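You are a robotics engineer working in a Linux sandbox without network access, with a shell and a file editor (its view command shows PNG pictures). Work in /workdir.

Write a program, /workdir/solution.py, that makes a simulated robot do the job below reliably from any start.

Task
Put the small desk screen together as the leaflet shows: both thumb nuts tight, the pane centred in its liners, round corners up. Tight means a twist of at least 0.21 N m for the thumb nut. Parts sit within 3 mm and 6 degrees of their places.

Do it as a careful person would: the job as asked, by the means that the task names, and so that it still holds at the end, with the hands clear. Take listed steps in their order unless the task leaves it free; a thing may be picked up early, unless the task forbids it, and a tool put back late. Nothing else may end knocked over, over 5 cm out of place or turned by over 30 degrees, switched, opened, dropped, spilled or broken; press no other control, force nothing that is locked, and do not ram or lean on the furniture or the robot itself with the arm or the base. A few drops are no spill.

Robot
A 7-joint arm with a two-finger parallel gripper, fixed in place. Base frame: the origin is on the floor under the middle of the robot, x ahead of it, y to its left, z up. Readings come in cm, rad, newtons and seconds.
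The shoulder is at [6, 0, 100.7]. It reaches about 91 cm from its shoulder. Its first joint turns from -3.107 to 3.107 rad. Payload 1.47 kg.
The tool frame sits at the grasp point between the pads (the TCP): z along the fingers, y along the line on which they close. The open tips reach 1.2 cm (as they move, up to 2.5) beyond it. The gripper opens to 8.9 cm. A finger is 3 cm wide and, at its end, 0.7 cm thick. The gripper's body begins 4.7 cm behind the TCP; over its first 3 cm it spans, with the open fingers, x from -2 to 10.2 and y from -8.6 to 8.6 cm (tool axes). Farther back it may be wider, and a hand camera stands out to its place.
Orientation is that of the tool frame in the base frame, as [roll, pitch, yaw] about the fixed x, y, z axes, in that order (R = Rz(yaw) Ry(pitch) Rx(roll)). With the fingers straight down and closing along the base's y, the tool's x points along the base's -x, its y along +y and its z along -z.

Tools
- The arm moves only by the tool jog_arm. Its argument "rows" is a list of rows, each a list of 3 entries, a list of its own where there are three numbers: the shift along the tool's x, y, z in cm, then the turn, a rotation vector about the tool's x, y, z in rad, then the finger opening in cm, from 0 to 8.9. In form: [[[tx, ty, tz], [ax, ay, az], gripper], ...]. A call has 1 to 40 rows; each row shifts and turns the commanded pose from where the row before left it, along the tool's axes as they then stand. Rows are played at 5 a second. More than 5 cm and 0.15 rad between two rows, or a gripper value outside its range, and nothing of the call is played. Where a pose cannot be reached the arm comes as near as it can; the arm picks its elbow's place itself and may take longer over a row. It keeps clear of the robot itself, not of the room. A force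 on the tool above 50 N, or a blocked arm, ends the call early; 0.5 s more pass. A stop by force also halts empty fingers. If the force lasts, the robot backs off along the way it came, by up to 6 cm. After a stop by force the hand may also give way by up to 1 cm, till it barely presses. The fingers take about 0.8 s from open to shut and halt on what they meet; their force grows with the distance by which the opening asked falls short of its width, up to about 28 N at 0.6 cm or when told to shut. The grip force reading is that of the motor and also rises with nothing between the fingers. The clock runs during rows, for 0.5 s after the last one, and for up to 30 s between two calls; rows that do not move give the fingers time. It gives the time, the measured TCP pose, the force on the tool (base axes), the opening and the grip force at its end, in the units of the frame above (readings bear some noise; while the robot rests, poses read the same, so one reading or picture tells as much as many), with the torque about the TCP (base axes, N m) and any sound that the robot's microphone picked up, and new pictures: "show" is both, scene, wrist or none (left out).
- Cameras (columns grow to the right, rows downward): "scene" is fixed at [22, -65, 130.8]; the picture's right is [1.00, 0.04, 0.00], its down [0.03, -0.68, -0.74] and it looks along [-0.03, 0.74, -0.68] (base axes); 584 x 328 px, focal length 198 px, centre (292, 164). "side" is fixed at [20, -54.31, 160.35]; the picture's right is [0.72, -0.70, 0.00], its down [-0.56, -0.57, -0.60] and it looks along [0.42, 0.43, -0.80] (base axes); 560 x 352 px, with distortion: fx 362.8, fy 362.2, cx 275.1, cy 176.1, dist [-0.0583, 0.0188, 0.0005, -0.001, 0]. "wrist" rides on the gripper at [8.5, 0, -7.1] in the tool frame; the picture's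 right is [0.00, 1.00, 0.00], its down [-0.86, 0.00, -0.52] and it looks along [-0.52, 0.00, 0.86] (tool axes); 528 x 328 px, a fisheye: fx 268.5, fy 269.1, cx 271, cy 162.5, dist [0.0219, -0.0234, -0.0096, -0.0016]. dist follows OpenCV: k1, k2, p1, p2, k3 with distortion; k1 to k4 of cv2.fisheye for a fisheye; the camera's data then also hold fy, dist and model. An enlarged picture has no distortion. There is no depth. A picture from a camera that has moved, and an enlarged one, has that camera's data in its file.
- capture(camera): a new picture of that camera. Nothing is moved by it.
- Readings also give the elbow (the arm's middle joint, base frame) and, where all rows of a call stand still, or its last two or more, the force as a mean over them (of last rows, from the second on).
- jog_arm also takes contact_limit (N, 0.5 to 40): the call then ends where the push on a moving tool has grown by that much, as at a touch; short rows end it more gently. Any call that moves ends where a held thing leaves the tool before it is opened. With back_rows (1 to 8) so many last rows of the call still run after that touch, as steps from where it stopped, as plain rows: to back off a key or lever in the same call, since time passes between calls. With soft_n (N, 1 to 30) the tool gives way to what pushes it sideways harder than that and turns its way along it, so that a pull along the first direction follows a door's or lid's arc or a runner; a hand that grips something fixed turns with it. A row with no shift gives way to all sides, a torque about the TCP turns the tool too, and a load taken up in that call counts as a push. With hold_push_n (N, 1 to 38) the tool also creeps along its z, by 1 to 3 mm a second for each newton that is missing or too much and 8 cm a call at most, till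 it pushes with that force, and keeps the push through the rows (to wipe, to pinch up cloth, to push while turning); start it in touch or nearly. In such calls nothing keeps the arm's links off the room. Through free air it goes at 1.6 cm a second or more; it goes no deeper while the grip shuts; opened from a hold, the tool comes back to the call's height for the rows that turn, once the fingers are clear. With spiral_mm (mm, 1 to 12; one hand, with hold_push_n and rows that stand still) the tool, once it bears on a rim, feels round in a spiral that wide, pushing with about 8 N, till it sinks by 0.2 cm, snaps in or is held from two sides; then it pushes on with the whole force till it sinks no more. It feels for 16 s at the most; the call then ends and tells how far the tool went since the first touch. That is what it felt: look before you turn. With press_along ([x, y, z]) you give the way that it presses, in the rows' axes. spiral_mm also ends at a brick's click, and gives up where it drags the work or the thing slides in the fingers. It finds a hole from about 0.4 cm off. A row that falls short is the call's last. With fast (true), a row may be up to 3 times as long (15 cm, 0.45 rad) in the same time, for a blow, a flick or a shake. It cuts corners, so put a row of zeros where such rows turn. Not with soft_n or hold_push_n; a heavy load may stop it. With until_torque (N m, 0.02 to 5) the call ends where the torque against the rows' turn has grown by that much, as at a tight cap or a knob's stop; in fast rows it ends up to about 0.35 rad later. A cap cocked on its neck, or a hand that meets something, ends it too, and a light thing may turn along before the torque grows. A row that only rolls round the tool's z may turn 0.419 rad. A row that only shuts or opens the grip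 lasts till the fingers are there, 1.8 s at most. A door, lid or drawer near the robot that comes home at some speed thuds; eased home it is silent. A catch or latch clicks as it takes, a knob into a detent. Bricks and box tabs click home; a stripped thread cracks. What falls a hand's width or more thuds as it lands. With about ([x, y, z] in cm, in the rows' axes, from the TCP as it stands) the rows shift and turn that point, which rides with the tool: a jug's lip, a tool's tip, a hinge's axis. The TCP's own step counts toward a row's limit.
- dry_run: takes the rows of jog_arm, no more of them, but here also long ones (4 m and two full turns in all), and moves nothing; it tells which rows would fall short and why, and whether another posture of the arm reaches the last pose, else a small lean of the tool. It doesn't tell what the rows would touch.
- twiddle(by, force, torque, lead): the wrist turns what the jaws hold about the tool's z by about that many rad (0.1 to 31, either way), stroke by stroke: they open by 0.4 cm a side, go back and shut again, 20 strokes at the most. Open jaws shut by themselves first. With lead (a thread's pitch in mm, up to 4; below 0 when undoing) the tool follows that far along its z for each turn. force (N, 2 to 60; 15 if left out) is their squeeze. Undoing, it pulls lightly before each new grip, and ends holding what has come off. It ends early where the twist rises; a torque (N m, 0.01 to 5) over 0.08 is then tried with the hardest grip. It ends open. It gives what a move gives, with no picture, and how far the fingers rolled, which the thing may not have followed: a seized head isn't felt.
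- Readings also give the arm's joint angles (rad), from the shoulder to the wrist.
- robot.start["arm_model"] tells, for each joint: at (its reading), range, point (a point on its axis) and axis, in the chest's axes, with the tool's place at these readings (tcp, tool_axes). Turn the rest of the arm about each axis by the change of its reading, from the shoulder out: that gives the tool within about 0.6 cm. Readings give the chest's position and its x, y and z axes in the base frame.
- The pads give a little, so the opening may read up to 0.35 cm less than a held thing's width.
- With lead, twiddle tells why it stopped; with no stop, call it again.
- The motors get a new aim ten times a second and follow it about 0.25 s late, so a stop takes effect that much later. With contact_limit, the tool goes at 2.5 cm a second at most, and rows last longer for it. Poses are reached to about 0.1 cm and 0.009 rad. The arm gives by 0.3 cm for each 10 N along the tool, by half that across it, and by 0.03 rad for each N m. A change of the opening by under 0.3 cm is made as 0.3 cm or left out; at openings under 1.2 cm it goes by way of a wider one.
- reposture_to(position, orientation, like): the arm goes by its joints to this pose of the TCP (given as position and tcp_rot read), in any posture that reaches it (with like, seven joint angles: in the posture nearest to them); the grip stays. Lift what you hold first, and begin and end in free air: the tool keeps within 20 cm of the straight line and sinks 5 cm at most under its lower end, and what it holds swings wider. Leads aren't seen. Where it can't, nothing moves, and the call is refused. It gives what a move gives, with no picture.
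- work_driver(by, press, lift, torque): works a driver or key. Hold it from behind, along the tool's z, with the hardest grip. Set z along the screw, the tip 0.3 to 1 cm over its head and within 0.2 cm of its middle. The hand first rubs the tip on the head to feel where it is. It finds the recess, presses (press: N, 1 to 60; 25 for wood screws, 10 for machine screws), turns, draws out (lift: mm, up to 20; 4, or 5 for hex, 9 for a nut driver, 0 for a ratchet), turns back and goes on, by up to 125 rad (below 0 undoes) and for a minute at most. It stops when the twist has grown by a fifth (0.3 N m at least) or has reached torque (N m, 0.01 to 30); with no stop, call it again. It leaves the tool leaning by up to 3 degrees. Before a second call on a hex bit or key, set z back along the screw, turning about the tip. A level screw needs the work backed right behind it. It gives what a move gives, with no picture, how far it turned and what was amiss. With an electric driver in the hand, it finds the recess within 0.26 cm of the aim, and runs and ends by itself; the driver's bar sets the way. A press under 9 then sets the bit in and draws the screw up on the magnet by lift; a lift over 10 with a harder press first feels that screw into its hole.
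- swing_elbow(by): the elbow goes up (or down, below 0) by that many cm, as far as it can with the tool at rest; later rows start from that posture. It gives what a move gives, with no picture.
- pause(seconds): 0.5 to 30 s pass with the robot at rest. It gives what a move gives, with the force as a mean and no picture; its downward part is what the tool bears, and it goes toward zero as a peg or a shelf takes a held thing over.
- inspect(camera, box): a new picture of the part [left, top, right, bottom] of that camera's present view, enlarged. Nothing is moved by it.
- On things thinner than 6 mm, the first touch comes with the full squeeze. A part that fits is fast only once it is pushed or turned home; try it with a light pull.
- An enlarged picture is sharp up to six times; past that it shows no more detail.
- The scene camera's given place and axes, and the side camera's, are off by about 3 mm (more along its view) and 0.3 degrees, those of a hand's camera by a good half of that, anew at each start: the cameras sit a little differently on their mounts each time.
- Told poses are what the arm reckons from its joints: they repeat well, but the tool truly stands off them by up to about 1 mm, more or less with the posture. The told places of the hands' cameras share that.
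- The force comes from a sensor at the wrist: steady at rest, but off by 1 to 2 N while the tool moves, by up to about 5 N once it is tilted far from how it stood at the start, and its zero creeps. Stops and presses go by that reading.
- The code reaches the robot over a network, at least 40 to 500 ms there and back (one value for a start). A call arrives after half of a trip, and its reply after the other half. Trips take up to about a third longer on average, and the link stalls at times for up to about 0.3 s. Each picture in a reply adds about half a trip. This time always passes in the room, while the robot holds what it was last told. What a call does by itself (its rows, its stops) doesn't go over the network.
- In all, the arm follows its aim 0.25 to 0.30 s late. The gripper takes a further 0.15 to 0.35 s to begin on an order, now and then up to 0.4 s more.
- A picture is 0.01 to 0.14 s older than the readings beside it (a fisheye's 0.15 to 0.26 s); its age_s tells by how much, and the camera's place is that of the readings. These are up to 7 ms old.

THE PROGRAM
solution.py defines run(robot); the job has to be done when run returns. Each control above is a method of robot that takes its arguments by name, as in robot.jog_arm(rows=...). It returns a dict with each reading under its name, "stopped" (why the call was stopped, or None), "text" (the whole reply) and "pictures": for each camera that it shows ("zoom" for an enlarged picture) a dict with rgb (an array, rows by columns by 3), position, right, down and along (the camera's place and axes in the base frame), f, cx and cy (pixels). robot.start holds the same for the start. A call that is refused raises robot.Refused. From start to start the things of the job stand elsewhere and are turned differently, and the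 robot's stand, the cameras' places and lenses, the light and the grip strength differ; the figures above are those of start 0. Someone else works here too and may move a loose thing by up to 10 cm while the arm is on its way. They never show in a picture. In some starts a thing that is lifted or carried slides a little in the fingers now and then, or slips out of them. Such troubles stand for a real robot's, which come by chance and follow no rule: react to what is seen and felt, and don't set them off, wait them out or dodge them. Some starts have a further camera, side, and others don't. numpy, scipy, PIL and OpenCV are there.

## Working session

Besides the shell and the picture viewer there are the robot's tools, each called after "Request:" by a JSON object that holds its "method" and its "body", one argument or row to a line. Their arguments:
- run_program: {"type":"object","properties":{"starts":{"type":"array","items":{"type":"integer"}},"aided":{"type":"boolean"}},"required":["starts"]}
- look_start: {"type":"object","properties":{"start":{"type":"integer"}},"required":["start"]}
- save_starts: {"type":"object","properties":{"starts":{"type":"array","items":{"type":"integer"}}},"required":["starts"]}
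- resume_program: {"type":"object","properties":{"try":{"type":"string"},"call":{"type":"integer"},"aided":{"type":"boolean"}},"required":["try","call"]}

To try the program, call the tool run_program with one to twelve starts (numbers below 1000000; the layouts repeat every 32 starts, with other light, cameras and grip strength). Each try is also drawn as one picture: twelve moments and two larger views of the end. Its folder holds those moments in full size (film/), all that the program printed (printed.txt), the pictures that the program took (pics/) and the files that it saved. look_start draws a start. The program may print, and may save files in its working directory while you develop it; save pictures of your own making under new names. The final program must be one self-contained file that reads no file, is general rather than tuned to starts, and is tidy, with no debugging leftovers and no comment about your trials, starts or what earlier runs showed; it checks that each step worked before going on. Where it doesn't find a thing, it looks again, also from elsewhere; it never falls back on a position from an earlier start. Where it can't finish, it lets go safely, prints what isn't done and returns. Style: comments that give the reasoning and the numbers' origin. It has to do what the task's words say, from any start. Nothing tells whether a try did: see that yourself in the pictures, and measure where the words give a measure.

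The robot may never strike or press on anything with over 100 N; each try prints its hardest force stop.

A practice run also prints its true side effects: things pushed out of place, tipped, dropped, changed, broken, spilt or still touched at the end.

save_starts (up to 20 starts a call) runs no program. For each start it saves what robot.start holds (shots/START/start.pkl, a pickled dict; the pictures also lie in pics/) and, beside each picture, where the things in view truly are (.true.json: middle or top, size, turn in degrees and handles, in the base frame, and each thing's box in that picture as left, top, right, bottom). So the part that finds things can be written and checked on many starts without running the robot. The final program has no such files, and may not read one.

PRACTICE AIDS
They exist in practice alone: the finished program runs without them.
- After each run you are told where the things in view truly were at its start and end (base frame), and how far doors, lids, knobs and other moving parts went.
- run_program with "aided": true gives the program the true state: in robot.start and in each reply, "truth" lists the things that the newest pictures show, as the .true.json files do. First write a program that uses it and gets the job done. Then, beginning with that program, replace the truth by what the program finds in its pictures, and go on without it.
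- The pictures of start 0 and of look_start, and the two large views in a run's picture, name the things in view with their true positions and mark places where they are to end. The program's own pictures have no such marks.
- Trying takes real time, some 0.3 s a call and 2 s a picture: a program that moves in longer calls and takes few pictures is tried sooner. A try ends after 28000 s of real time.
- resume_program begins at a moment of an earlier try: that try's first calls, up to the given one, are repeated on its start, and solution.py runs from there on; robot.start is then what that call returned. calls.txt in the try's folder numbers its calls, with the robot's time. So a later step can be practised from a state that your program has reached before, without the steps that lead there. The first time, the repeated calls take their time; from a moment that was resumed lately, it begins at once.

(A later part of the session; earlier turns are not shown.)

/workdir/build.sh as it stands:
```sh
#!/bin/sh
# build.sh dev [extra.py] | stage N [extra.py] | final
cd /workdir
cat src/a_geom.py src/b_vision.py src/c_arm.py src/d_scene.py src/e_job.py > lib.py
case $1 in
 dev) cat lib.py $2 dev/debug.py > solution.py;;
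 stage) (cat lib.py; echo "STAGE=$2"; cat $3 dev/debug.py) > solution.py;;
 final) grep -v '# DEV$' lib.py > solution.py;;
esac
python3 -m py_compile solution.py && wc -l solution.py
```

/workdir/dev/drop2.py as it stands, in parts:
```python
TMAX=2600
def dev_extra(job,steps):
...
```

Request:
{"method": "run_program", "body": {
  "starts": [216,217,218,219,220,221,222,223,224,230,242,244]
}}

```text
start 216: the program ran to its end; ended at 1002 s after 308 calls; force stops 0; side effects: none; picture: runs/040_start216/film.png
truly, at the start (base frame, cm): screen foot plate middle [53.6, -3.8, 76.5], turned -96.0 degrees; screen clamp middle [59.6, 37.7, 78.6], turned -84.0 degrees; clamp liner middle [49.6, 39.9, 77.6], turned -78.0 degrees; screen clamp middle [59.7, 28.7, 78.6], turned -95.0 degrees; clamp liner middle [49.6, 34.9, 77.6], turned -110.0 degrees; frosted pane middle [55.8, -35.9, 84.7], turned 9.0 degrees; thumb nut middle [49.7, 29.4, 76.2], turned -90.0 degrees; thumb nut middle [49.7, 24.2, 76.2], turned -90.0 degrees; leaflet middle [80.5, 0.1, 88.3], turned -91.0 degrees; parts tray middle [56.2, 31.9, 75.5], turned -90.0 degrees
truly, at the end (base frame, cm): screen foot plate middle [53.6, -3.8, 76.5], turned -97.0 degrees; screen clamp middle [54.7, 6.1, 79.0], turned -96.0 degrees; clamp liner middle [54.9, -14.1, 80.8], turned 83.0 degrees; screen clamp middle [52.4, -13.8, 79.0], turned -96.0 degrees; clamp liner middle [57.1, 5.9, 80.8], turned 84.0 degrees; frosted pane middle [56.0, -4.2, 87.5], turned 83.0 degrees; thumb nut middle [51.3, 6.5, 77.4], turned 23.0 degrees; thumb nut middle [49.0, -13.4, 77.4], turned -19.0 degrees; leaflet middle [80.5, 0.1, 88.3], turned -91.0 degrees
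truly, parts that move: spray trigger turns from 0 (shut) to 19 (open) degrees: -0 at the start, -0 to -0 on the way, -0 at the end; spray nozzle turns from 0 (shut) to 90 (open) degrees: 0 at the start, 0 to 0 on the way, 0 at the end
Trouble: the part slipped out of the fingers.
The screen is put together.

start 217: the program ran to its end; ended at 951 s after 288 calls; force stops 0; side effects: none; picture: runs/040_start217/film.png
truly, at the start (base frame, cm): screen foot plate middle [63.9, -2.9, 76.5], turned 115.0 degrees; screen clamp middle [68.5, 37.5, 78.6], turned -77.0 degrees; clamp liner middle [58.3, 38.6, 77.6], turned -71.0 degrees; screen clamp middle [69.6, 28.6, 78.6], turned -88.0 degrees; clamp liner middle [58.9, 33.6, 77.6], turned -103.0 degrees; frosted pane middle [63.8, -29.0, 84.7], turned 0.0 degrees; thumb nut middle [59.6, 28.1, 76.2], turned -83.0 degrees; thumb nut middle [60.2, 23.0, 76.2], turned -83.0 degrees; parts tray middle [65.7, 31.4, 75.5], turned -83.0 degrees
truly, at the end (base frame, cm): screen foot plate middle [63.8, -2.9, 76.5], turned 115.0 degrees; screen clamp middle [59.5, 6.1, 79.0], turned 115.0 degrees; clamp liner middle [66.0, -12.9, 80.8], turned 116.0 degrees; screen clamp middle [68.3, -11.8, 79.0], turned 115.0 degrees; clamp liner middle [57.3, 5.1, 80.8], turned 116.0 degrees; frosted pane middle [61.7, -4.0, 87.5], turned -64.0 degrees; thumb nut middle [62.6, 7.6, 77.4], turned 43.0 degrees; thumb nut middle [71.2, -10.5, 77.4], turned 110.0 degrees; pane stand middle [63.8, -29.0, 77.2], turned -90.0 degrees
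truly, parts that move: spray trigger turns from 0 (shut) to 19 (open) degrees: -0 at the start, -0 to -0 on the way, -0 at the end; spray nozzle turns from 0 (shut) to 90 (open) degrees: 0 at the start, 0 to 0 on the way, 0 at the end
The screen is put together.

start 218: the program ran to its end; ended at 993 s after 300 calls; force stops 0; side effects: none; picture: runs/040_start218/film.png
truly, at the start (base frame, cm): screen foot plate middle [54.7, -21.2, 76.5], turned 78.0 degrees; screen clamp middle [59.0, 21.1, 78.6], turned -85.0 degrees; clamp liner middle [49.0, 23.5, 77.6], turned -79.0 degrees; screen clamp middle [58.9, 12.1, 78.6], turned -96.0 degrees; clamp liner middle [48.9, 18.5, 77.6], turned -111.0 degrees; frosted pane middle [51.8, -53.3, 84.7], turned 10.0 degrees; thumb nut middle [48.9, 13.0, 76.2], turned -91.0 degrees; thumb nut middle [48.8, 7.8, 76.2], turned -91.0 degrees; parts tray middle [55.4, 15.4, 75.5], turned -91.0 degrees; squeegee middle [49.0, 67.0, 76.2], turned -90.0 degrees
truly, at the end (base frame, cm): screen foot plate middle [54.5, -21.2, 76.5], turned 78.0 degrees; screen clamp middle [56.7, -11.5, 79.0], turned 78.0 degrees; clamp liner middle [50.1, -30.6, 80.8], turned 78.0 degrees; screen clamp middle [52.6, -31.1, 79.0], turned 78.0 degrees; clamp liner middle [54.2, -11.0, 80.8], turned 78.0 degrees; frosted pane middle [52.2, -20.6, 87.5], turned 78.0 degrees; thumb nut middle [60.0, -12.2, 77.4], turned 1.0 degrees; thumb nut middle [55.8, -31.7, 77.4], turned 76.0 degrees
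truly, parts that move: spray trigger turns from 0 (shut) to 19 (open) degrees: -0 at the start, -0 to -0 on the way, -0 at the end; spray nozzle turns from 0 (shut) to 90 (open) degrees: 0 at the start, 0 to 0 on the way, 0 at the end
Trouble: the thumb nut is not where it was seen.
The screen is put together.

start 219: the program ran to its end; ended at 936 s after 280 calls; force stops 0; side effects: none; picture: runs/040_start219/film.png
truly, at the start (base frame, cm): screen foot plate middle [65.0, -6.0, 76.5], turned -89.0 degrees; screen clamp middle [65.2, 30.8, 78.6], turned -82.0 degrees; clamp liner middle [55.1, 32.8, 77.6], turned -76.0 degrees; screen clamp middle [65.5, 21.8, 78.6], turned -93.0 degrees; clamp liner middle [55.3, 27.8, 77.6], turned -108.0 degrees; frosted pane middle [60.2, -39.4, 84.7], turned -18.0 degrees; thumb nut middle [55.5, 22.3, 76.2], turned -88.0 degrees; thumb nut middle [55.6, 17.1, 76.2], turned -88.0 degrees
truly, at the end (base frame, cm): screen foot plate middle [65.0, -6.0, 76.5], turned -89.0 degrees; screen clamp middle [64.7, 4.0, 79.0], turned -89.0 degrees; clamp liner middle [67.5, -16.0, 80.8], turned 91.0 degrees; screen clamp middle [64.9, -16.1, 79.0], turned -90.0 degrees; clamp liner middle [67.2, 4.1, 80.8], turned 91.0 degrees; frosted pane middle [67.2, -6.0, 87.5], turned 91.0 degrees; thumb nut middle [61.5, 4.0, 77.4], turned -8.0 degrees; thumb nut middle [61.6, -16.0, 77.4], turned 77.0 degrees; leaflet middle [86.0, -2.3, 88.3], turned -88.0 degrees; parts tray middle [61.9, 25.0, 75.5], turned -88.0 degrees; pane stand middle [60.2, -39.4, 77.2], turned -108.0 degrees
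truly, parts that move: spray trigger turns from 0 (shut) to 19 (open) degrees: -0 at the start, -0 to -0 on the way, -0 at the end; spray nozzle turns from 0 (shut) to 90 (open) degrees: 0 at the start, 0 to 0 on the way, 0 at the end
The screen is put together.

start 220: the program ran to its end; ended at 1197 s after 323 calls; force stops 0; side effects: none; picture: runs/040_start220/film.png
truly, at the start (base frame, cm): screen foot plate middle [71.3, -11.8, 76.5], turned 92.0 degrees; screen clamp middle [68.2, 30.5, 78.6], turned -86.0 degrees; clamp liner middle [58.3, 33.1, 77.6], turned -80.0 degrees; screen clamp middle [67.9, 21.5, 78.6], turned -97.0 degrees; clamp liner middle [58.1, 28.1, 77.6], turned -112.0 degrees; frosted pane middle [59.5, -39.1, 84.7], turned 3.0 degrees; thumb nut middle [57.9, 22.6, 76.2], turned -92.0 degrees; thumb nut middle [57.8, 17.4, 76.2], turned -92.0 degrees
truly, at the end (base frame, cm): screen foot plate middle [71.1, -11.8, 76.5], turned 92.0 degrees; screen clamp middle [70.9, -1.8, 79.0], turned 92.0 degrees; clamp liner middle [69.1, -21.9, 80.8], turned 92.0 degrees; screen clamp middle [71.6, -21.8, 79.0], turned 92.0 degrees; clamp liner middle [68.4, -1.9, 80.8], turned 92.0 degrees; frosted pane middle [68.8, -12.0, 87.5], turned 92.0 degrees; thumb nut middle [74.2, -1.7, 77.4], turned 36.0 degrees; thumb nut middle [74.9, -21.7, 77.4], turned 77.0 degrees; pane stand middle [59.5, -39.1, 77.2], turned -87.0 degrees; leaflet middle [91.3, -7.0, 88.3], turned -95.0 degrees
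truly, parts that move: spray trigger turns from 0 (shut) to 19 (open) degrees: -0 at the start, -0 to -0 on the way, -0 at the end; spray nozzle turns from 0 (shut) to 90 (open) degrees: 0 at the start, 0 to 0 on the way, 0 at the end
Trouble: the part slipped out of the fingers.
The screen is put together.

start 221: the program ran to its end; ended at 938 s after 291 calls; force stops 0; side effects: none; picture: runs/040_start221/film.png
truly, at the start (base frame, cm): screen foot plate middle [58.6, -1.4, 76.5], turned -119.0 degrees; screen clamp middle [62.7, 38.6, 78.6], turned -70.0 degrees; clamp liner middle [52.5, 38.4, 77.6], turned -64.0 degrees; screen clamp middle [64.9, 29.9, 78.6], turned -81.0 degrees; clamp liner middle [53.7, 33.5, 77.6], turned -96.0 degrees; frosted pane middle [60.2, -33.4, 84.7], turned -14.0 degrees; thumb nut middle [55.0, 28.2, 76.2], turned -76.0 degrees; thumb nut middle [56.3, 23.2, 76.2], turned -76.0 degrees; parts tray middle [60.7, 32.2, 75.5], turned -76.0 degrees
truly, at the end (base frame, cm): screen foot plate middle [58.6, -1.4, 76.5], turned -119.0 degrees; screen clamp middle [53.7, -10.2, 79.0], turned -118.0 degrees; clamp liner middle [56.0, -11.4, 80.8], turned 62.0 degrees; screen clamp middle [63.3, 7.4, 79.0], turned -118.0 degrees; clamp liner middle [65.5, 6.2, 80.8], turned 62.0 degrees; frosted pane middle [60.7, -2.7, 87.5], turned 62.0 degrees; thumb nut middle [50.8, -8.6, 77.4], turned 0.0 degrees; thumb nut middle [60.4, 9.0, 77.4], turned 18.0 degrees; parts tray middle [60.7, 32.2, 75.5], turned -76.0 degrees; leaflet middle [86.9, 7.6, 88.3], turned -89.0 degrees
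truly, parts that move: spray trigger turns from 0 (shut) to 19 (open) degrees: -0 at the start, -0 to -0 on the way, -0 at the end; spray nozzle turns from 0 (shut) to 90 (open) degrees: 0 at the start, 0 to 0 on the way, 0 at the end
Trouble: the thumb nut is not where it was seen.
The screen is put together.

start 222: the program ran to its end; ended at 1168 s after 286 calls; force stops 0; side effects: none; picture: runs/040_start222/film.png
truly, at the start (base frame, cm): screen foot plate middle [58.7, -4.1, 76.5], turned -52.0 degrees; screen clamp middle [64.0, 35.7, 78.6], turned -83.0 degrees; clamp liner middle [54.0, 37.8, 77.6], turned -77.0 degrees; screen clamp middle [64.2, 26.6, 78.6], turned -94.0 degrees; clamp liner middle [54.1, 32.8, 77.6], turned -109.0 degrees; frosted pane middle [58.1, -37.2, 84.7], turned -19.0 degrees; thumb nut middle [54.1, 27.3, 76.2], turned -89.0 degrees; thumb nut middle [54.2, 22.1, 76.2], turned -89.0 degrees; pane stand middle [58.1, -37.2, 77.2], turned -109.0 degrees
truly, at the end (base frame, cm): screen foot plate middle [58.5, -4.1, 76.5], turned -52.0 degrees; screen clamp middle [52.3, 3.7, 79.0], turned -52.0 degrees; clamp liner middle [66.6, -10.5, 80.8], turned 128.0 degrees; screen clamp middle [64.7, -12.1, 79.0], turned -52.0 degrees; clamp liner middle [54.3, 5.2, 80.8], turned 128.0 degrees; frosted pane middle [60.4, -2.7, 87.5], turned -52.0 degrees; thumb nut middle [49.7, 1.6, 77.4], turned 54.0 degrees; thumb nut middle [62.0, -14.1, 77.4], turned 106.0 degrees; pane stand middle [58.1, -37.2, 77.2], turned -109.0 degrees
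truly, parts that move: spray trigger turns from 0 (shut) to 19 (open) degrees: -0 at the start, -0 to -0 on the way, -0 at the end; spray nozzle turns from 0 (shut) to 90 (open) degrees: 0 at the start, 0 to 0 on the way, 0 at the end
The screen is put together.

start 223: the program ran to its end; ended at 980 s after 288 calls; force stops 0; side effects: none; picture: runs/040_start223/film.png
truly, at the start (base frame, cm): screen foot plate middle [62.2, -8.2, 76.5], turned -76.0 degrees; screen clamp middle [64.7, 30.5, 78.6], turned -85.0 degrees; clamp liner middle [54.8, 33.0, 77.6], turned -79.0 degrees; screen clamp middle [64.5, 21.5, 78.6], turned -96.0 degrees; clamp liner middle [54.7, 28.0, 77.6], turned -111.0 degrees; frosted pane middle [57.4, -41.3, 84.7], turned -4.0 degrees; thumb nut middle [54.5, 22.5, 76.2], turned -91.0 degrees; thumb nut middle [54.4, 17.3, 76.2], turned -91.0 degrees; pane stand middle [57.4, -41.3, 77.2], turned -94.0 degrees
truly, at the end (base frame, cm): screen foot plate middle [62.2, -8.2, 76.5], turned -76.0 degrees; screen clamp middle [59.7, 1.4, 79.0], turned -75.0 degrees; clamp liner middle [67.0, -17.3, 80.8], turned 104.0 degrees; screen clamp middle [64.6, -17.9, 79.0], turned -76.0 degrees; clamp liner middle [62.1, 2.1, 80.8], turned 104.0 degrees; frosted pane middle [64.6, -7.6, 87.5], turned -76.0 degrees; thumb nut middle [56.4, 0.7, 77.4], turned 30.0 degrees; thumb nut middle [61.4, -18.7, 77.4], turned 81.0 degrees; pane stand middle [57.4, -41.3, 77.2], turned -94.0 degrees; leaflet middle [87.0, -3.8, 88.3], turned -81.0 degrees
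truly, parts that move: spray trigger turns from 0 (shut) to 19 (open) degrees: -0 at the start, -0 to -0 on the way, -0 at the end; spray nozzle turns from 0 (shut) to 90 (open) degrees: 0 at the start, 0 to 0 on the way, 0 at the end
The screen is put together.

start 224: the program ran to its end; ended at 1055 s after 315 calls; force stops 0; side effects: none; picture: runs/040_start224/film.png
truly, at the start (base frame, cm): screen foot plate middle [67.2, -21.6, 76.5], turned -65.0 degrees; screen clamp middle [71.8, 20.1, 78.6], turned -84.0 degrees; clamp liner middle [61.8, 22.3, 77.6], turned -78.0 degrees; screen clamp middle [71.9, 11.1, 78.6], turned -95.0 degrees; clamp liner middle [61.8, 17.3, 77.6], turned -110.0 degrees; frosted pane middle [62.0, -48.5, 84.7], turned 4.0 degrees; thumb nut middle [61.9, 11.8, 76.2], turned -90.0 degrees; thumb nut middle [61.9, 6.6, 76.2], turned -90.0 degrees; parts tray middle [68.3, 14.3, 75.5], turned -90.0 degrees
truly, at the end (base frame, cm): screen foot plate middle [67.1, -21.6, 76.5], turned -65.0 degrees; screen clamp middle [62.8, -12.6, 79.0], turned -64.0 degrees; clamp liner middle [73.6, -29.6, 80.8], turned 115.0 degrees; screen clamp middle [71.3, -30.7, 79.0], turned -64.0 degrees; clamp liner middle [65.1, -11.5, 80.8], turned 115.0 degrees; frosted pane middle [69.3, -20.6, 87.5], turned -65.0 degrees; thumb nut middle [59.8, -14.0, 77.4], turned 39.0 degrees; thumb nut middle [68.3, -32.1, 77.4], turned 107.0 degrees; pane stand middle [62.0, -48.5, 77.2], turned -86.0 degrees; leaflet middle [91.7, -13.9, 88.3], turned -91.0 degrees
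truly, parts that move: spray trigger turns from 0 (shut) to 19 (open) degrees: -0 at the start, -0 to -0 on the way, -0 at the end; spray nozzle turns from 0 (shut) to 90 (open) degrees: 0 at the start, 0 to 0 on the way, 0 at the end
The screen is put together.

start 230: the program ran to its end; ended at 1017 s after 304 calls; force stops 0; side effects: none; picture: runs/040_start230/film.png
truly, at the start (base frame, cm): screen foot plate middle [58.5, -17.7, 76.5], turned -86.0 degrees; screen clamp middle [58.9, 20.4, 78.6], turned -82.0 degrees; clamp liner middle [48.8, 22.2, 77.6], turned -76.0 degrees; screen clamp middle [59.2, 11.3, 78.6], turned -93.0 degrees; clamp liner middle [49.0, 17.2, 77.6], turned -108.0 degrees; frosted pane middle [49.9, -45.9, 84.7], turned -1.0 degrees; thumb nut middle [49.2, 11.7, 76.2], turned -88.0 degrees; thumb nut middle [49.4, 6.5, 76.2], turned -88.0 degrees; pane stand middle [49.9, -45.9, 77.2], turned -91.0 degrees; leaflet middle [81.5, -17.5, 88.3], turned -85.0 degrees; parts tray middle [55.6, 14.5, 75.5], turned -88.0 degrees
truly, at the end (base frame, cm): screen foot plate middle [58.5, -17.7, 76.5], turned -86.0 degrees; screen clamp middle [57.7, -7.7, 79.0], turned -86.0 degrees; clamp liner middle [61.6, -27.5, 80.8], turned 94.0 degrees; screen clamp middle [59.1, -27.7, 79.0], turned -86.0 degrees; clamp liner middle [60.2, -7.5, 80.8], turned 94.0 degrees; frosted pane middle [60.9, -17.5, 87.5], turned 94.0 degrees; thumb nut middle [54.3, -8.0, 77.4], turned 20.0 degrees; thumb nut middle [55.8, -27.9, 77.4], turned 76.0 degrees; pane stand middle [49.9, -45.9, 77.2], turned -91.0 degrees; leaflet middle [81.5, -17.5, 88.3], turned -85.0 degrees
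truly, parts that move: spray trigger turns from 0 (shut) to 19 (open) degrees: -0 at the start, -0 to -0 on the way, -0 at the end; spray nozzle turns from 0 (shut) to 90 (open) degrees: 0 at the start, 0 to 0 on the way, 0 at the end
The screen is put together.

start 242: the program ran to its end; ended at 963 s after 307 calls; force stops 0; side effects: none; picture: runs/040_start242/film.png
truly, at the start (base frame, cm): screen foot plate middle [61.6, 1.3, 76.5], turned -92.0 degrees; screen clamp middle [66.6, 39.4, 78.6], turned -85.0 degrees; clamp liner middle [56.6, 41.9, 77.6], turned -79.0 degrees; screen clamp middle [66.5, 30.4, 78.6], turned -96.0 degrees; clamp liner middle [56.6, 36.9, 77.6], turned -111.0 degrees; frosted pane middle [61.0, -30.8, 84.7], turned 19.0 degrees; thumb nut middle [56.5, 31.4, 76.2], turned -91.0 degrees; thumb nut middle [56.4, 26.2, 76.2], turned -91.0 degrees
truly, at the end (base frame, cm): screen foot plate middle [61.6, 1.3, 76.5], turned -92.0 degrees; screen clamp middle [61.9, 11.3, 79.0], turned -92.0 degrees; clamp liner middle [63.5, -8.9, 80.8], turned 87.0 degrees; screen clamp middle [61.0, -8.8, 79.0], turned -93.0 degrees; clamp liner middle [64.5, 11.1, 80.8], turned 87.0 degrees; frosted pane middle [64.0, 1.3, 87.5], turned 87.0 degrees; thumb nut middle [57.8, -8.6, 77.4], turned 9.0 degrees; thumb nut middle [58.6, 11.4, 77.4], turned 73.0 degrees; leaflet middle [87.8, 1.1, 88.3], turned -89.0 degrees; pane stand middle [61.0, -30.8, 77.2], turned -71.0 degrees
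truly, parts that move: spray trigger turns from 0 (shut) to 19 (open) degrees: -0 at the start, -0 to -0 on the way, -0 at the end; spray nozzle turns from 0 (shut) to 90 (open) degrees: 0 at the start, 0 to 0 on the way, 0 at the end
The screen is put together.

start 244: the program ran to its end; ended at 1133 s after 302 calls; force stops 0; side effects: none; picture: runs/040_start244/film.png
truly, at the start (base frame, cm): screen foot plate middle [70.4, -20.0, 76.5], turned 79.0 degrees; screen clamp middle [73.4, 22.8, 78.6], turned -83.0 degrees; clamp liner middle [63.3, 25.0, 77.6], turned -77.0 degrees; screen clamp middle [73.5, 13.8, 78.6], turned -94.0 degrees; clamp liner middle [63.4, 20.0, 77.6], turned -109.0 degrees; frosted pane middle [72.0, -50.5, 84.7], turned -19.0 degrees; thumb nut middle [63.5, 14.5, 76.2], turned -89.0 degrees; thumb nut middle [63.5, 9.3, 76.2], turned -89.0 degrees
truly, at the end (base frame, cm): screen foot plate middle [70.3, -20.0, 76.5], turned 79.0 degrees; screen clamp middle [72.3, -10.2, 79.0], turned 79.0 degrees; clamp liner middle [66.0, -29.4, 80.8], turned 79.0 degrees; screen clamp middle [68.4, -29.9, 79.0], turned 79.0 degrees; clamp liner middle [69.9, -9.7, 80.8], turned 79.0 degrees; frosted pane middle [67.9, -19.5, 87.5], turned -101.0 degrees; thumb nut middle [75.6, -10.8, 77.4], turned 12.0 degrees; thumb nut middle [71.7, -30.5, 77.4], turned 56.0 degrees
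truly, parts that move: spray trigger turns from 0 (shut) to 19 (open) degrees: -0 at the start, -0 to -0 on the way, -0 at the end
The screen is put together.
```

```bash
cd /workdir && grep -c twiddle runs/040_*/calls.txt | sed 's/.*start//' | tr '\n' ' '; sed -i 's/^TMAX=2600/TMAX=2000/' dev/drop2.py && ./build.sh dev dev/drop2.py
```

```text
216/calls.txt:46 217/calls.txt:46 218/calls.txt:46 219/calls.txt:46 220/calls.txt:46 221/calls.txt:46 222/calls.txt:46 223/calls.txt:46 224/calls.txt:46 230/calls.txt:46 242/calls.txt:46 244/calls.txt:46 1987 solution.py
```

Request:
{"method": "run_program", "body": {
  "starts": [164,167,173,171,147,140,154,174],
  "aided": true
}}

```text
start 164: the program ran to its end; ended at 1398 s after 240 calls; force stops 0; side effects: none; picture: runs/041_start164/film.png
truly, at the start (base frame, cm): screen foot plate middle [63.1, -9.7, 76.5], turned -117.0 degrees; screen clamp middle [70.1, 31.7, 78.6], turned -81.0 degrees; clamp liner middle [60.0, 33.4, 77.6], turned -75.0 degrees; screen clamp middle [70.6, 22.7, 78.6], turned -92.0 degrees; clamp liner middle [60.3, 28.4, 77.6], turned -107.0 degrees; frosted pane middle [69.1, -43.9, 84.7], turned 8.0 degrees; thumb nut middle [60.5, 22.9, 76.2], turned -87.0 degrees; thumb nut middle [60.8, 17.7, 76.2], turned -87.0 degrees; parts tray middle [66.9, 25.8, 75.5], turned -87.0 degrees
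truly, at the end (base frame, cm): screen foot plate middle [63.1, -9.7, 76.5], turned -117.0 degrees; screen clamp middle [58.5, -18.6, 79.0], turned -117.0 degrees; clamp liner middle [60.0, 33.4, 77.6], turned -75.0 degrees; screen clamp middle [67.3, -0.3, 80.5], turned -120.0 degrees; clamp liner middle [60.3, 28.4, 77.6], turned -107.0 degrees; frosted pane middle [69.1, -43.9, 84.7], turned 8.0 degrees; thumb nut middle [60.5, 22.9, 76.2], turned -87.0 degrees; thumb nut middle [60.8, 17.7, 76.2], turned -87.0 degrees; leaflet middle [90.2, -7.9, 88.3], turned -90.0 degrees; parts tray middle [66.9, 25.8, 75.5], turned -87.0 degrees
truly, parts that move: spray trigger turns from 0 (shut) to 19 (open) degrees: -0 at the start, -0 to -0 on the way, -0 at the end; spray nozzle turns from 0 (shut) to 90 (open) degrees: 0 at the start, 0 to 0 on the way, 0 at the end

start 167: the program ran to its end; ended at 1229 s after 433 calls; force stops 0; side effects: none; picture: runs/041_start167/film.png
truly, at the start (base frame, cm): screen foot plate middle [59.2, -8.9, 76.5], turned 90.0 degrees; screen clamp middle [63.7, 31.6, 78.6], turned -85.0 degrees; clamp liner middle [53.7, 34.0, 77.6], turned -79.0 degrees; screen clamp middle [63.5, 22.6, 78.6], turned -96.0 degrees; clamp liner middle [53.6, 29.1, 77.6], turned -111.0 degrees; frosted pane middle [57.6, -36.6, 84.7], turned 5.0 degrees; thumb nut middle [53.5, 23.6, 76.2], turned -91.0 degrees; thumb nut middle [53.4, 18.4, 76.2], turned -91.0 degrees; parts tray middle [60.0, 25.9, 75.5], turned -91.0 degrees
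truly, at the end (base frame, cm): screen foot plate middle [59.2, -8.9, 76.5], turned 90.0 degrees; screen clamp middle [59.5, 1.0, 79.0], turned 89.0 degrees; clamp liner middle [56.9, -18.9, 80.8], turned 90.0 degrees; screen clamp middle [59.3, -18.9, 79.0], turned 90.0 degrees; clamp liner middle [57.0, 1.1, 80.8], turned -91.0 degrees; frosted pane middle [57.6, -36.6, 84.7], turned 5.0 degrees; thumb nut middle [62.7, 1.0, 78.1], turned 54.0 degrees; thumb nut middle [62.6, -19.0, 78.1], turned -72.0 degrees; parts tray middle [60.0, 25.9, 75.5], turned -91.0 degrees; leaflet middle [87.8, 0.2, 88.3], turned -80.0 degrees; pane stand middle [57.6, -36.6, 77.2], turned -85.0 degrees
truly, parts that move: spray trigger turns from 0 (shut) to 19 (open) degrees: -0 at the start, -0 to -0 on the way, -0 at the end; spray nozzle turns from 0 (shut) to 90 (open) degrees: 0 at the start, 0 to 0 on the way, 0 at the end

start 173: the program ran to its end; ended at 939 s after 389 calls; force stops 0; side effects: none; picture: runs/041_start173/film.png
truly, at the start (base frame, cm): screen foot plate middle [59.5, -7.1, 76.5], turned 123.0 degrees; screen clamp middle [63.4, 31.6, 78.6], turned -86.0 degrees; clamp liner middle [53.5, 34.2, 77.6], turned -80.0 degrees; screen clamp middle [63.1, 22.5, 78.6], turned -97.0 degrees; clamp liner middle [53.3, 29.2, 77.6], turned -112.0 degrees; frosted pane middle [59.2, -38.8, 84.7], turned 13.0 degrees; thumb nut middle [53.2, 23.7, 76.2], turned -92.0 degrees; thumb nut middle [53.0, 18.5, 76.2], turned -92.0 degrees
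truly, at the end (base frame, cm): screen foot plate middle [59.5, -7.1, 76.5], turned 123.0 degrees; screen clamp middle [54.1, 1.3, 79.0], turned 123.0 degrees; clamp liner middle [63.0, -16.8, 80.8], turned 124.0 degrees; screen clamp middle [65.1, -15.4, 79.0], turned 124.0 degrees; clamp liner middle [52.0, -0.1, 80.8], turned 124.0 degrees; frosted pane middle [59.2, -38.8, 84.7], turned 13.0 degrees; thumb nut middle [67.9, -13.6, 78.1], turned 53.0 degrees; thumb nut middle [56.8, 3.1, 78.1], turned -44.0 degrees; parts tray middle [59.7, 25.9, 75.5], turned -92.0 degrees; leaflet middle [86.6, -4.6, 88.3], turned -93.0 degrees; pane stand middle [59.2, -38.8, 77.2], turned -77.0 degrees
truly, parts that move: spray trigger turns from 0 (shut) to 19 (open) degrees: -0 at the start, -0 to -0 on the way, -0 at the end; spray nozzle turns from 0 (shut) to 90 (open) degrees: 0 at the start, 0 to 0 on the way, 0 at the end

start 171: the program ran to its end; ended at 1126 s after 470 calls; force stops 0; side effects: none; picture: runs/041_start171/film.png
truly, at the start (base frame, cm): screen foot plate middle [62.2, -12.5, 76.5], turned -74.0 degrees; screen clamp middle [64.5, 25.7, 78.6], turned -84.0 degrees; clamp liner middle [54.5, 28.0, 77.6], turned -78.0 degrees; screen clamp middle [64.5, 16.7, 78.6], turned -95.0 degrees; clamp liner middle [54.5, 23.0, 77.6], turned -110.0 degrees; frosted pane middle [56.4, -41.9, 84.7], turned 17.0 degrees; thumb nut middle [54.5, 17.5, 76.2], turned -90.0 degrees; thumb nut middle [54.5, 12.3, 76.2], turned -90.0 degrees; parts tray middle [61.0, 20.0, 75.5], turned -90.0 degrees
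truly, at the end (base frame, cm): screen foot plate middle [62.2, -12.5, 76.5], turned -74.0 degrees; screen clamp middle [59.3, -2.9, 79.0], turned -74.0 degrees; clamp liner middle [61.7, -2.2, 80.8], turned 107.0 degrees; screen clamp middle [64.8, -22.1, 79.0], turned -74.0 degrees; clamp liner middle [67.2, -21.4, 80.8], turned 106.0 degrees; frosted pane middle [56.4, -41.9, 84.7], turned 17.0 degrees; thumb nut middle [61.7, -23.0, 78.1], turned 46.0 degrees; thumb nut middle [56.2, -3.8, 78.1], turned 148.0 degrees; leaflet middle [86.3, -4.8, 88.3], turned -86.0 degrees; parts tray middle [61.4, 20.1, 75.5], turned -90.0 degrees; pane stand middle [56.4, -41.9, 77.2], turned -73.0 degrees
truly, parts that move: spray trigger turns from 0 (shut) to 19 (open) degrees: -0 at the start, -0 to -0 on the way, -0 at the end; spray nozzle turns from 0 (shut) to 90 (open) degrees: 0 at the start, 0 to 0 on the way, 0 at the end

start 147: the program ran to its end; ended at 919 s after 375 calls; force stops 0; side effects: none; picture: runs/041_start147/film.png
truly, at the start (base frame, cm): screen foot plate middle [63.9, -12.2, 76.5], turned -129.0 degrees; screen clamp middle [67.2, 31.7, 78.6], turned -71.0 degrees; clamp liner middle [56.9, 31.6, 77.6], turned -65.0 degrees; screen clamp middle [69.2, 22.9, 78.6], turned -82.0 degrees; clamp liner middle [58.1, 26.7, 77.6], turned -97.0 degrees; frosted pane middle [65.6, -43.0, 84.7], turned 16.0 degrees; thumb nut middle [59.3, 21.4, 76.2], turned -77.0 degrees; thumb nut middle [60.5, 16.3, 76.2], turned -77.0 degrees
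truly, at the end (base frame, cm): screen foot plate middle [63.9, -12.2, 76.5], turned -128.0 degrees; screen clamp middle [57.6, -19.9, 79.0], turned -128.0 degrees; clamp liner middle [59.5, -21.5, 80.8], turned -128.0 degrees; screen clamp middle [70.0, -4.2, 79.0], turned -128.0 degrees; clamp liner middle [72.0, -5.8, 80.8], turned -128.0 degrees; frosted pane middle [65.6, -43.0, 84.7], turned 16.0 degrees; thumb nut middle [67.5, -2.3, 78.1], turned 87.0 degrees; thumb nut middle [55.0, -17.9, 78.1], turned 112.0 degrees; leaflet middle [92.7, -2.2, 88.3], turned -97.0 degrees; parts tray middle [65.1, 25.3, 75.5], turned -77.0 degrees; pane stand middle [65.6, -43.0, 77.2], turned -74.0 degrees; spray bottle middle [101.4, -38.1, 85.0], turned -71.0 degrees; spray head middle [101.6, -38.6, 88.4], turned -71.0 degrees
truly, parts that move: spray trigger turns from 0 (shut) to 19 (open) degrees: -0 at the start, -0 to -0 on the way, -0 at the end; spray nozzle turns from 0 (shut) to 90 (open) degrees: 0 at the start, 0 to 0 on the way, 0 at the end

start 140: the program ran to its end; ended at 1270 s after 454 calls; force stops 0; side effects: none; picture: runs/041_start140/film.png
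truly, at the start (base frame, cm): screen foot plate middle [69.4, -14.9, 76.5], turned -98.0 degrees; screen clamp middle [71.5, 26.3, 78.6], turned -83.0 degrees; clamp liner middle [61.5, 28.4, 77.6], turned -77.0 degrees; screen clamp middle [71.6, 17.2, 78.6], turned -94.0 degrees; clamp liner middle [61.5, 23.4, 77.6], turned -109.0 degrees; frosted pane middle [58.6, -45.8, 84.7], turned -2.0 degrees; thumb nut middle [61.6, 17.9, 76.2], turned -89.0 degrees; thumb nut middle [61.7, 12.7, 76.2], turned -89.0 degrees; parts tray middle [68.1, 20.5, 75.5], turned -89.0 degrees
truly, at the end (base frame, cm): screen foot plate middle [69.4, -14.9, 76.5], turned -98.0 degrees; screen clamp middle [70.8, -5.0, 79.0], turned -98.0 degrees; clamp liner middle [70.3, -25.2, 80.8], turned 82.0 degrees; screen clamp middle [67.9, -24.8, 79.0], turned -98.0 degrees; clamp liner middle [73.2, -5.4, 80.8], turned -99.0 degrees; frosted pane middle [58.6, -45.8, 84.7], turned -2.0 degrees; thumb nut middle [67.4, -4.5, 78.1], turned -24.0 degrees; thumb nut middle [64.5, -24.3, 78.1], turned -26.0 degrees; leaflet middle [92.7, -13.6, 88.3], turned -86.0 degrees; parts tray middle [68.1, 20.5, 75.5], turned -89.0 degrees; pane stand middle [58.6, -45.8, 77.2], turned -92.0 degrees
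truly, parts that move: spray trigger turns from 0 (shut) to 19 (open) degrees: -0 at the start, -0 to -0 on the way, -0 at the end; spray nozzle turns from 0 (shut) to 90 (open) degrees: 0 at the start, 0 to 0 on the way, 0 at the end

start 154: the program ran to its end; ended at 773 s after 362 calls; force stops 0; side effects: none; picture: runs/041_start154/film.png
truly, at the start (base frame, cm): screen foot plate middle [54.7, -21.2, 76.5], turned 78.0 degrees; screen clamp middle [59.0, 21.1, 78.6], turned -85.0 degrees; clamp liner middle [49.0, 23.5, 77.6], turned -79.0 degrees; screen clamp middle [58.9, 12.1, 78.6], turned -96.0 degrees; clamp liner middle [48.9, 18.5, 77.6], turned -111.0 degrees; frosted pane middle [51.8, -53.3, 84.7], turned 10.0 degrees; thumb nut middle [48.9, 13.0, 76.2], turned -91.0 degrees; thumb nut middle [48.8, 7.8, 76.2], turned -91.0 degrees; parts tray middle [55.4, 15.4, 75.5], turned -91.0 degrees
truly, at the end (base frame, cm): screen foot plate middle [54.7, -21.2, 76.5], turned 78.0 degrees; screen clamp middle [56.8, -11.4, 79.0], turned 79.0 degrees; clamp liner middle [50.3, -30.5, 80.8], turned 78.0 degrees; screen clamp middle [52.8, -31.0, 79.0], turned 78.0 degrees; clamp liner middle [54.4, -10.9, 80.8], turned -101.0 degrees; frosted pane middle [51.8, -53.3, 84.7], turned 10.0 degrees; thumb nut middle [55.9, -31.7, 78.1], turned 17.0 degrees; thumb nut middle [60.0, -12.1, 78.1], turned 92.0 degrees; leaflet middle [82.6, -16.7, 88.3], turned -83.0 degrees; parts tray middle [55.4, 15.4, 75.5], turned -91.0 degrees; pane stand middle [51.8, -53.3, 77.2], turned -80.0 degrees
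truly, parts that move: spray trigger turns from 0 (shut) to 19 (open) degrees: -0 at the start, -0 to -0 on the way, -0 at the end; spray nozzle turns from 0 (shut) to 90 (open) degrees: 0 at the start, 0 to 0 on the way, 0 at the end

start 174: the program ran to its end; ended at 1127 s after 440 calls; force stops 0; side effects: none; picture: runs/041_start174/film.png
truly, at the start (base frame, cm): screen foot plate middle [61.2, -3.0, 76.5], turned -70.0 degrees; screen clamp middle [66.2, 36.2, 78.6], turned -83.0 degrees; clamp liner middle [56.2, 38.2, 77.6], turned -77.0 degrees; screen clamp middle [66.4, 27.1, 78.6], turned -94.0 degrees; clamp liner middle [56.3, 33.2, 77.6], turned -109.0 degrees; frosted pane middle [56.1, -36.9, 84.7], turned -6.0 degrees; thumb nut middle [56.4, 27.7, 76.2], turned -89.0 degrees; thumb nut middle [56.5, 22.5, 76.2], turned -89.0 degrees; parts tray middle [62.8, 30.4, 75.5], turned -89.0 degrees
truly, at the end (base frame, cm): screen foot plate middle [61.2, -3.0, 76.5], turned -70.0 degrees; screen clamp middle [64.4, -12.4, 79.0], turned -70.0 degrees; clamp liner middle [66.8, -11.5, 80.8], turned -70.0 degrees; screen clamp middle [57.7, 6.4, 79.0], turned -70.0 degrees; clamp liner middle [60.1, 7.3, 80.8], turned -70.0 degrees; frosted pane middle [56.1, -36.9, 84.7], turned -6.0 degrees; thumb nut middle [61.4, -13.6, 78.1], turned 69.0 degrees; thumb nut middle [54.6, 5.2, 78.1], turned 8.0 degrees; parts tray middle [62.8, 30.4, 75.5], turned -89.0 degrees; leaflet middle [87.4, 0.0, 88.3], turned -89.0 degrees
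truly, parts that move: spray trigger turns from 0 (shut) to 19 (open) degrees: -0 at the start, -0 to -0 on the way, -0 at the end; spray nozzle turns from 0 (shut) to 90 (open) degrees: 0 at the start, 0 to 0 on the way, 0 at the end
```

```bash
cd /workdir && cp final_040.py solution.py && cmp final_040.py solution.py && wc -l solution.py && grep -n 'Trouble:\|Stopped\|DROPPED\|TRUTH\|turn up\|examine' runs/041_start164/log.txt | head -80; ls runs/041_start164
```

```text
1872 solution.py
22:DROPPED clamp row 7 of 15 near [58.7, -7.63, 84.09] yaw -112.6 lean 0.1
24:   TRUTH {'name': 'screen clamp', 'centre': [70.1, 31.7, 78.6], 'size': [3.4, 9.4, 6.4], 'yaw': -81.0, 'tilt': 0, 'foot_top_z': [75.4, 81.8]}
25:   TRUTH {'name': 'clamp liner', 'centre': [60.0, 33.4, 77.6], 'size': [2.2, 1.9, 4.5], 'yaw': -75.0, 'tilt': 0, 'foot_top_z': [75.4, 79.9]}
26:   TRUTH {'name': 'screen clamp', 'centre': [67.3, -0.3, 80.5], 'size': [3.4, 9.4, 6.4], 'yaw': -120.0, 'tilt': 20, 'foot_top_z': [75.8, 85.3]}
27:   TRUTH {'name': 'clamp liner', 'centre': [60.3, 28.4, 77.6], 'size': [2.2, 1.9, 4.5], 'yaw': -107.0, 'tilt': 0, 'foot_top_z': [75.4, 79.9]}
28:Trouble: forced drop.
45:Trouble: not found: foot plate.
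55:FIT 32 examine clamp [57.63, -12.8, 83.83] yaw 145.2 lean 100.0 share 0.42
56:FIT 33 examine clamp [57.63, -12.8, 83.83] yaw 145.2 lean 100.0 share 0.42
72:FIT 42 examine clamp [78.72, 3.22, 76.96] yaw 157.1 lean 143.4 share 0.40
73:FIT 43 examine clamp [78.72, 3.22, 76.96] yaw 157.1 lean 143.4 share 0.40
82:FIT 48 examine clamp [43.37, -2.19, 77.68] yaw 177.8 lean 138.8 share 0.56
83:FIT 49 examine clamp [43.37, -2.19, 77.68] yaw 177.8 lean 138.8 share 0.56
100:FIT 58 examine clamp [46.03, 36.68, 82.92] yaw -94.2 lean 102.2 share 0.47
101:FIT 59 examine clamp [46.03, 36.68, 82.92] yaw -94.2 lean 102.2 share 0.47
106:FIT 62 examine clamp [69.34, -41.73, 76.68] yaw -76.7 lean 137.2 share 0.44
107:FIT 63 examine clamp [69.34, -41.73, 76.68] yaw -76.7 lean 137.2 share 0.44
112:FIT 66 examine clamp [68.21, -37.95, 83.68] yaw -85.7 lean 101.1 share 0.51
113:FIT 67 examine clamp [68.21, -37.95, 83.68] yaw -85.7 lean 101.1 share 0.51
115:FIT 68 examine clamp [63.23, -45.97, 82.44] yaw -80.0 lean 100.2 share 0.40
116:FIT 69 examine clamp [63.23, -45.97, 82.44] yaw -80.0 lean 100.2 share 0.40
141:FIT 76 examine clamp [70.32, 37.94, 77.45] yaw -82.2 lean 89.7 share 0.37
142:FIT 77 examine clamp [70.32, 37.94, 77.45] yaw -82.2 lean 89.7 share 0.37
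147:FIT 80 examine clamp [54.84, 33.41, 83.99] yaw -165.2 lean 102.2 share 0.48
148:FIT 81 examine clamp [54.84, 33.41, 83.99] yaw -165.2 lean 102.2 share 0.48
153:FIT 84 examine clamp [79.8, 29.29, 82.42] yaw 174.3 lean 97.4 share 0.44
154:FIT 85 examine clamp [79.8, 29.29, 82.42] yaw 174.3 lean 97.4 share 0.44
163:FIT 92 examine clamp [50.69, 35.19, 77.33] yaw -80.6 lean 93.3 share 0.42
164:FIT 93 examine clamp [50.69, 35.19, 77.33] yaw -80.6 lean 93.3 share 0.42
185:Trouble: no clamp was found.
195:FIT 109 examine clamp [77.67, 30.93, 77.42] yaw 3.7 lean 99.4 share 0.37
196:FIT 110 examine clamp [77.67, 30.93, 77.42] yaw 3.7 lean 99.4 share 0.37
201:FIT 113 examine clamp [57.6, 34.82, 82.99] yaw 177.5 lean 107.2 share 0.46
202:FIT 114 examine clamp [57.6, 34.82, 82.99] yaw 177.5 lean 107.2 share 0.46
215:FIT 123 examine clamp [56.0, 29.02, 76.98] yaw 4.9 lean 93.8 share 0.40
216:FIT 124 examine clamp [56.0, 29.02, 76.98] yaw 4.9 lean 93.8 share 0.40
225:FIT 129 examine clamp [62.69, 13.26, 76.99] yaw 92.6 lean 91.9 share 0.39
226:FIT 130 examine clamp [62.69, 13.26, 76.99] yaw 92.6 lean 91.9 share 0.39
236:FIT 135 examine clamp [43.27, 6.57, 75.33] yaw 180.0 lean 3.8 share 0.45
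237:FIT 136 examine clamp [43.27, 6.57, 75.33] yaw 180.0 lean 3.8 share 0.45
242:Trouble: no clamp was found.
244:Stopped: no clamp was found. Not done: clamp 2, thumb nut 1, thumb nut 2, liner 1, liner 2.
calls.txt
film
film.png
log.txt
o000_foot plate.jpg
o001_foot plate.jpg
o002_tray.jpg
o003_tray.jpg
o004_pane.jpg
o005_pane.jpg
o006_pane.jpg
o007_pane.jpg
o008_clamp.jpg
o009_thumb nut.jpg
o010_liner.jpg
o011_clamp.jpg
o012_foot plate.jpg
o013_foot plate.jpg
o014_foot plate.jpg
o015_foot plate.jpg
o016_foot plate.jpg
o017_foot plate.jpg
o018_foot plate.jpg
o019_foot plate.jpg
o020_foot plate.jpg
o021_foot plate.jpg
o022_foot plate.jpg
o023_foot plate.jpg
o024_foot plate.jpg
o025_foot plate.jpg
o026_foot plate.jpg
o027_foot plate.jpg
o028_tray.jpg
o029_clamp.jpg
o030_thumb nut.jpg
o031_liner.jpg
o032_examine.jpg
o033_examine.jpg
o034_hunt.jpg
o035_hunt.jpg
o036_hunt.jpg
o037_hunt.jpg
o038_hunt.jpg
o039_hunt.jpg
o040_hunt.jpg
o041_hunt.jpg
o042_examine.jpg
o043_examine.jpg
o044_hunt.jpg
o045_hunt.jpg
o046_hunt.jpg
o047_hunt.jpg
o048_examine.jpg
o049_examine.jpg
o050_hunt.jpg
o051_hunt.jpg
o052_hunt.jpg
o053_hunt.jpg
o054_hunt.jpg
o055_hunt.jpg
o056_hunt.jpg
o057_hunt.jpg
o058_examine.jpg
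o059_examine.jpg
o060_hunt.jpg
o061_hunt.jpg
o062_examine.jpg
o063_examine.jpg
o064_hunt.jpg
o065_hunt.jpg
o066_examine.jpg
o067_examine.jpg
o068_examine.jpg
o069_examine.jpg
o070_clamp.jpg
o071_at_foot plate.jpg
o072_at_foot plate.jpg
o073_held.jpg
o074_placed.jpg
o075_at_foot plate.jpg
o076_examine.jpg
o077_examine.jpg
o078_hunt.jpg
o079_hunt.jpg
o080_examine.jpg
o081_examine.jpg
o082_hunt.jpg
o083_hunt.jpg
o084_examine.jpg
o085_examine.jpg
o086_hunt.jpg
o087_hunt.jpg
o088_hunt.jpg
o089_hunt.jpg
o090_hunt.jpg
o091_hunt.jpg
o092_examine.jpg
o093_examine.jpg
o094_hunt.jpg
o095_hunt.jpg
o096_hunt.jpg
o097_hunt.jpg
o098_hunt.jpg
o099_hunt.jpg
o100_hunt.jpg
o101_hunt.jpg
o102_hunt.jpg
o103_hunt.jpg
o104_foot plate.jpg
o105_tray.jpg
o106_clamp.jpg
o107_thumb nut.jpg
o108_liner.jpg
o109_examine.jpg
o110_examine.jpg
o111_hunt.jpg
o112_hunt.jpg
o113_examine.jpg
o114_examine.jpg
o115_hunt.jpg
o116_hunt.jpg
o117_hunt.jpg
o118_hunt.jpg
o119_hunt.jpg
o120_hunt.jpg
o121_hunt.jpg
o122_hunt.jpg
o123_examine.jpg
o124_examine.jpg
o125_hunt.jpg
o126_hunt.jpg
o127_hunt.jpg
o128_hunt.jpg
o129_examine.jpg
o130_examine.jpg
o131_hunt.jpg
o132_hunt.jpg
o133_hunt.jpg
o134_hunt.jpg
o135_examine.jpg
o136_examine.jpg
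o137_hunt.jpg
o138_hunt.jpg
pics
pics.pkl
printed.txt
solution.py
```

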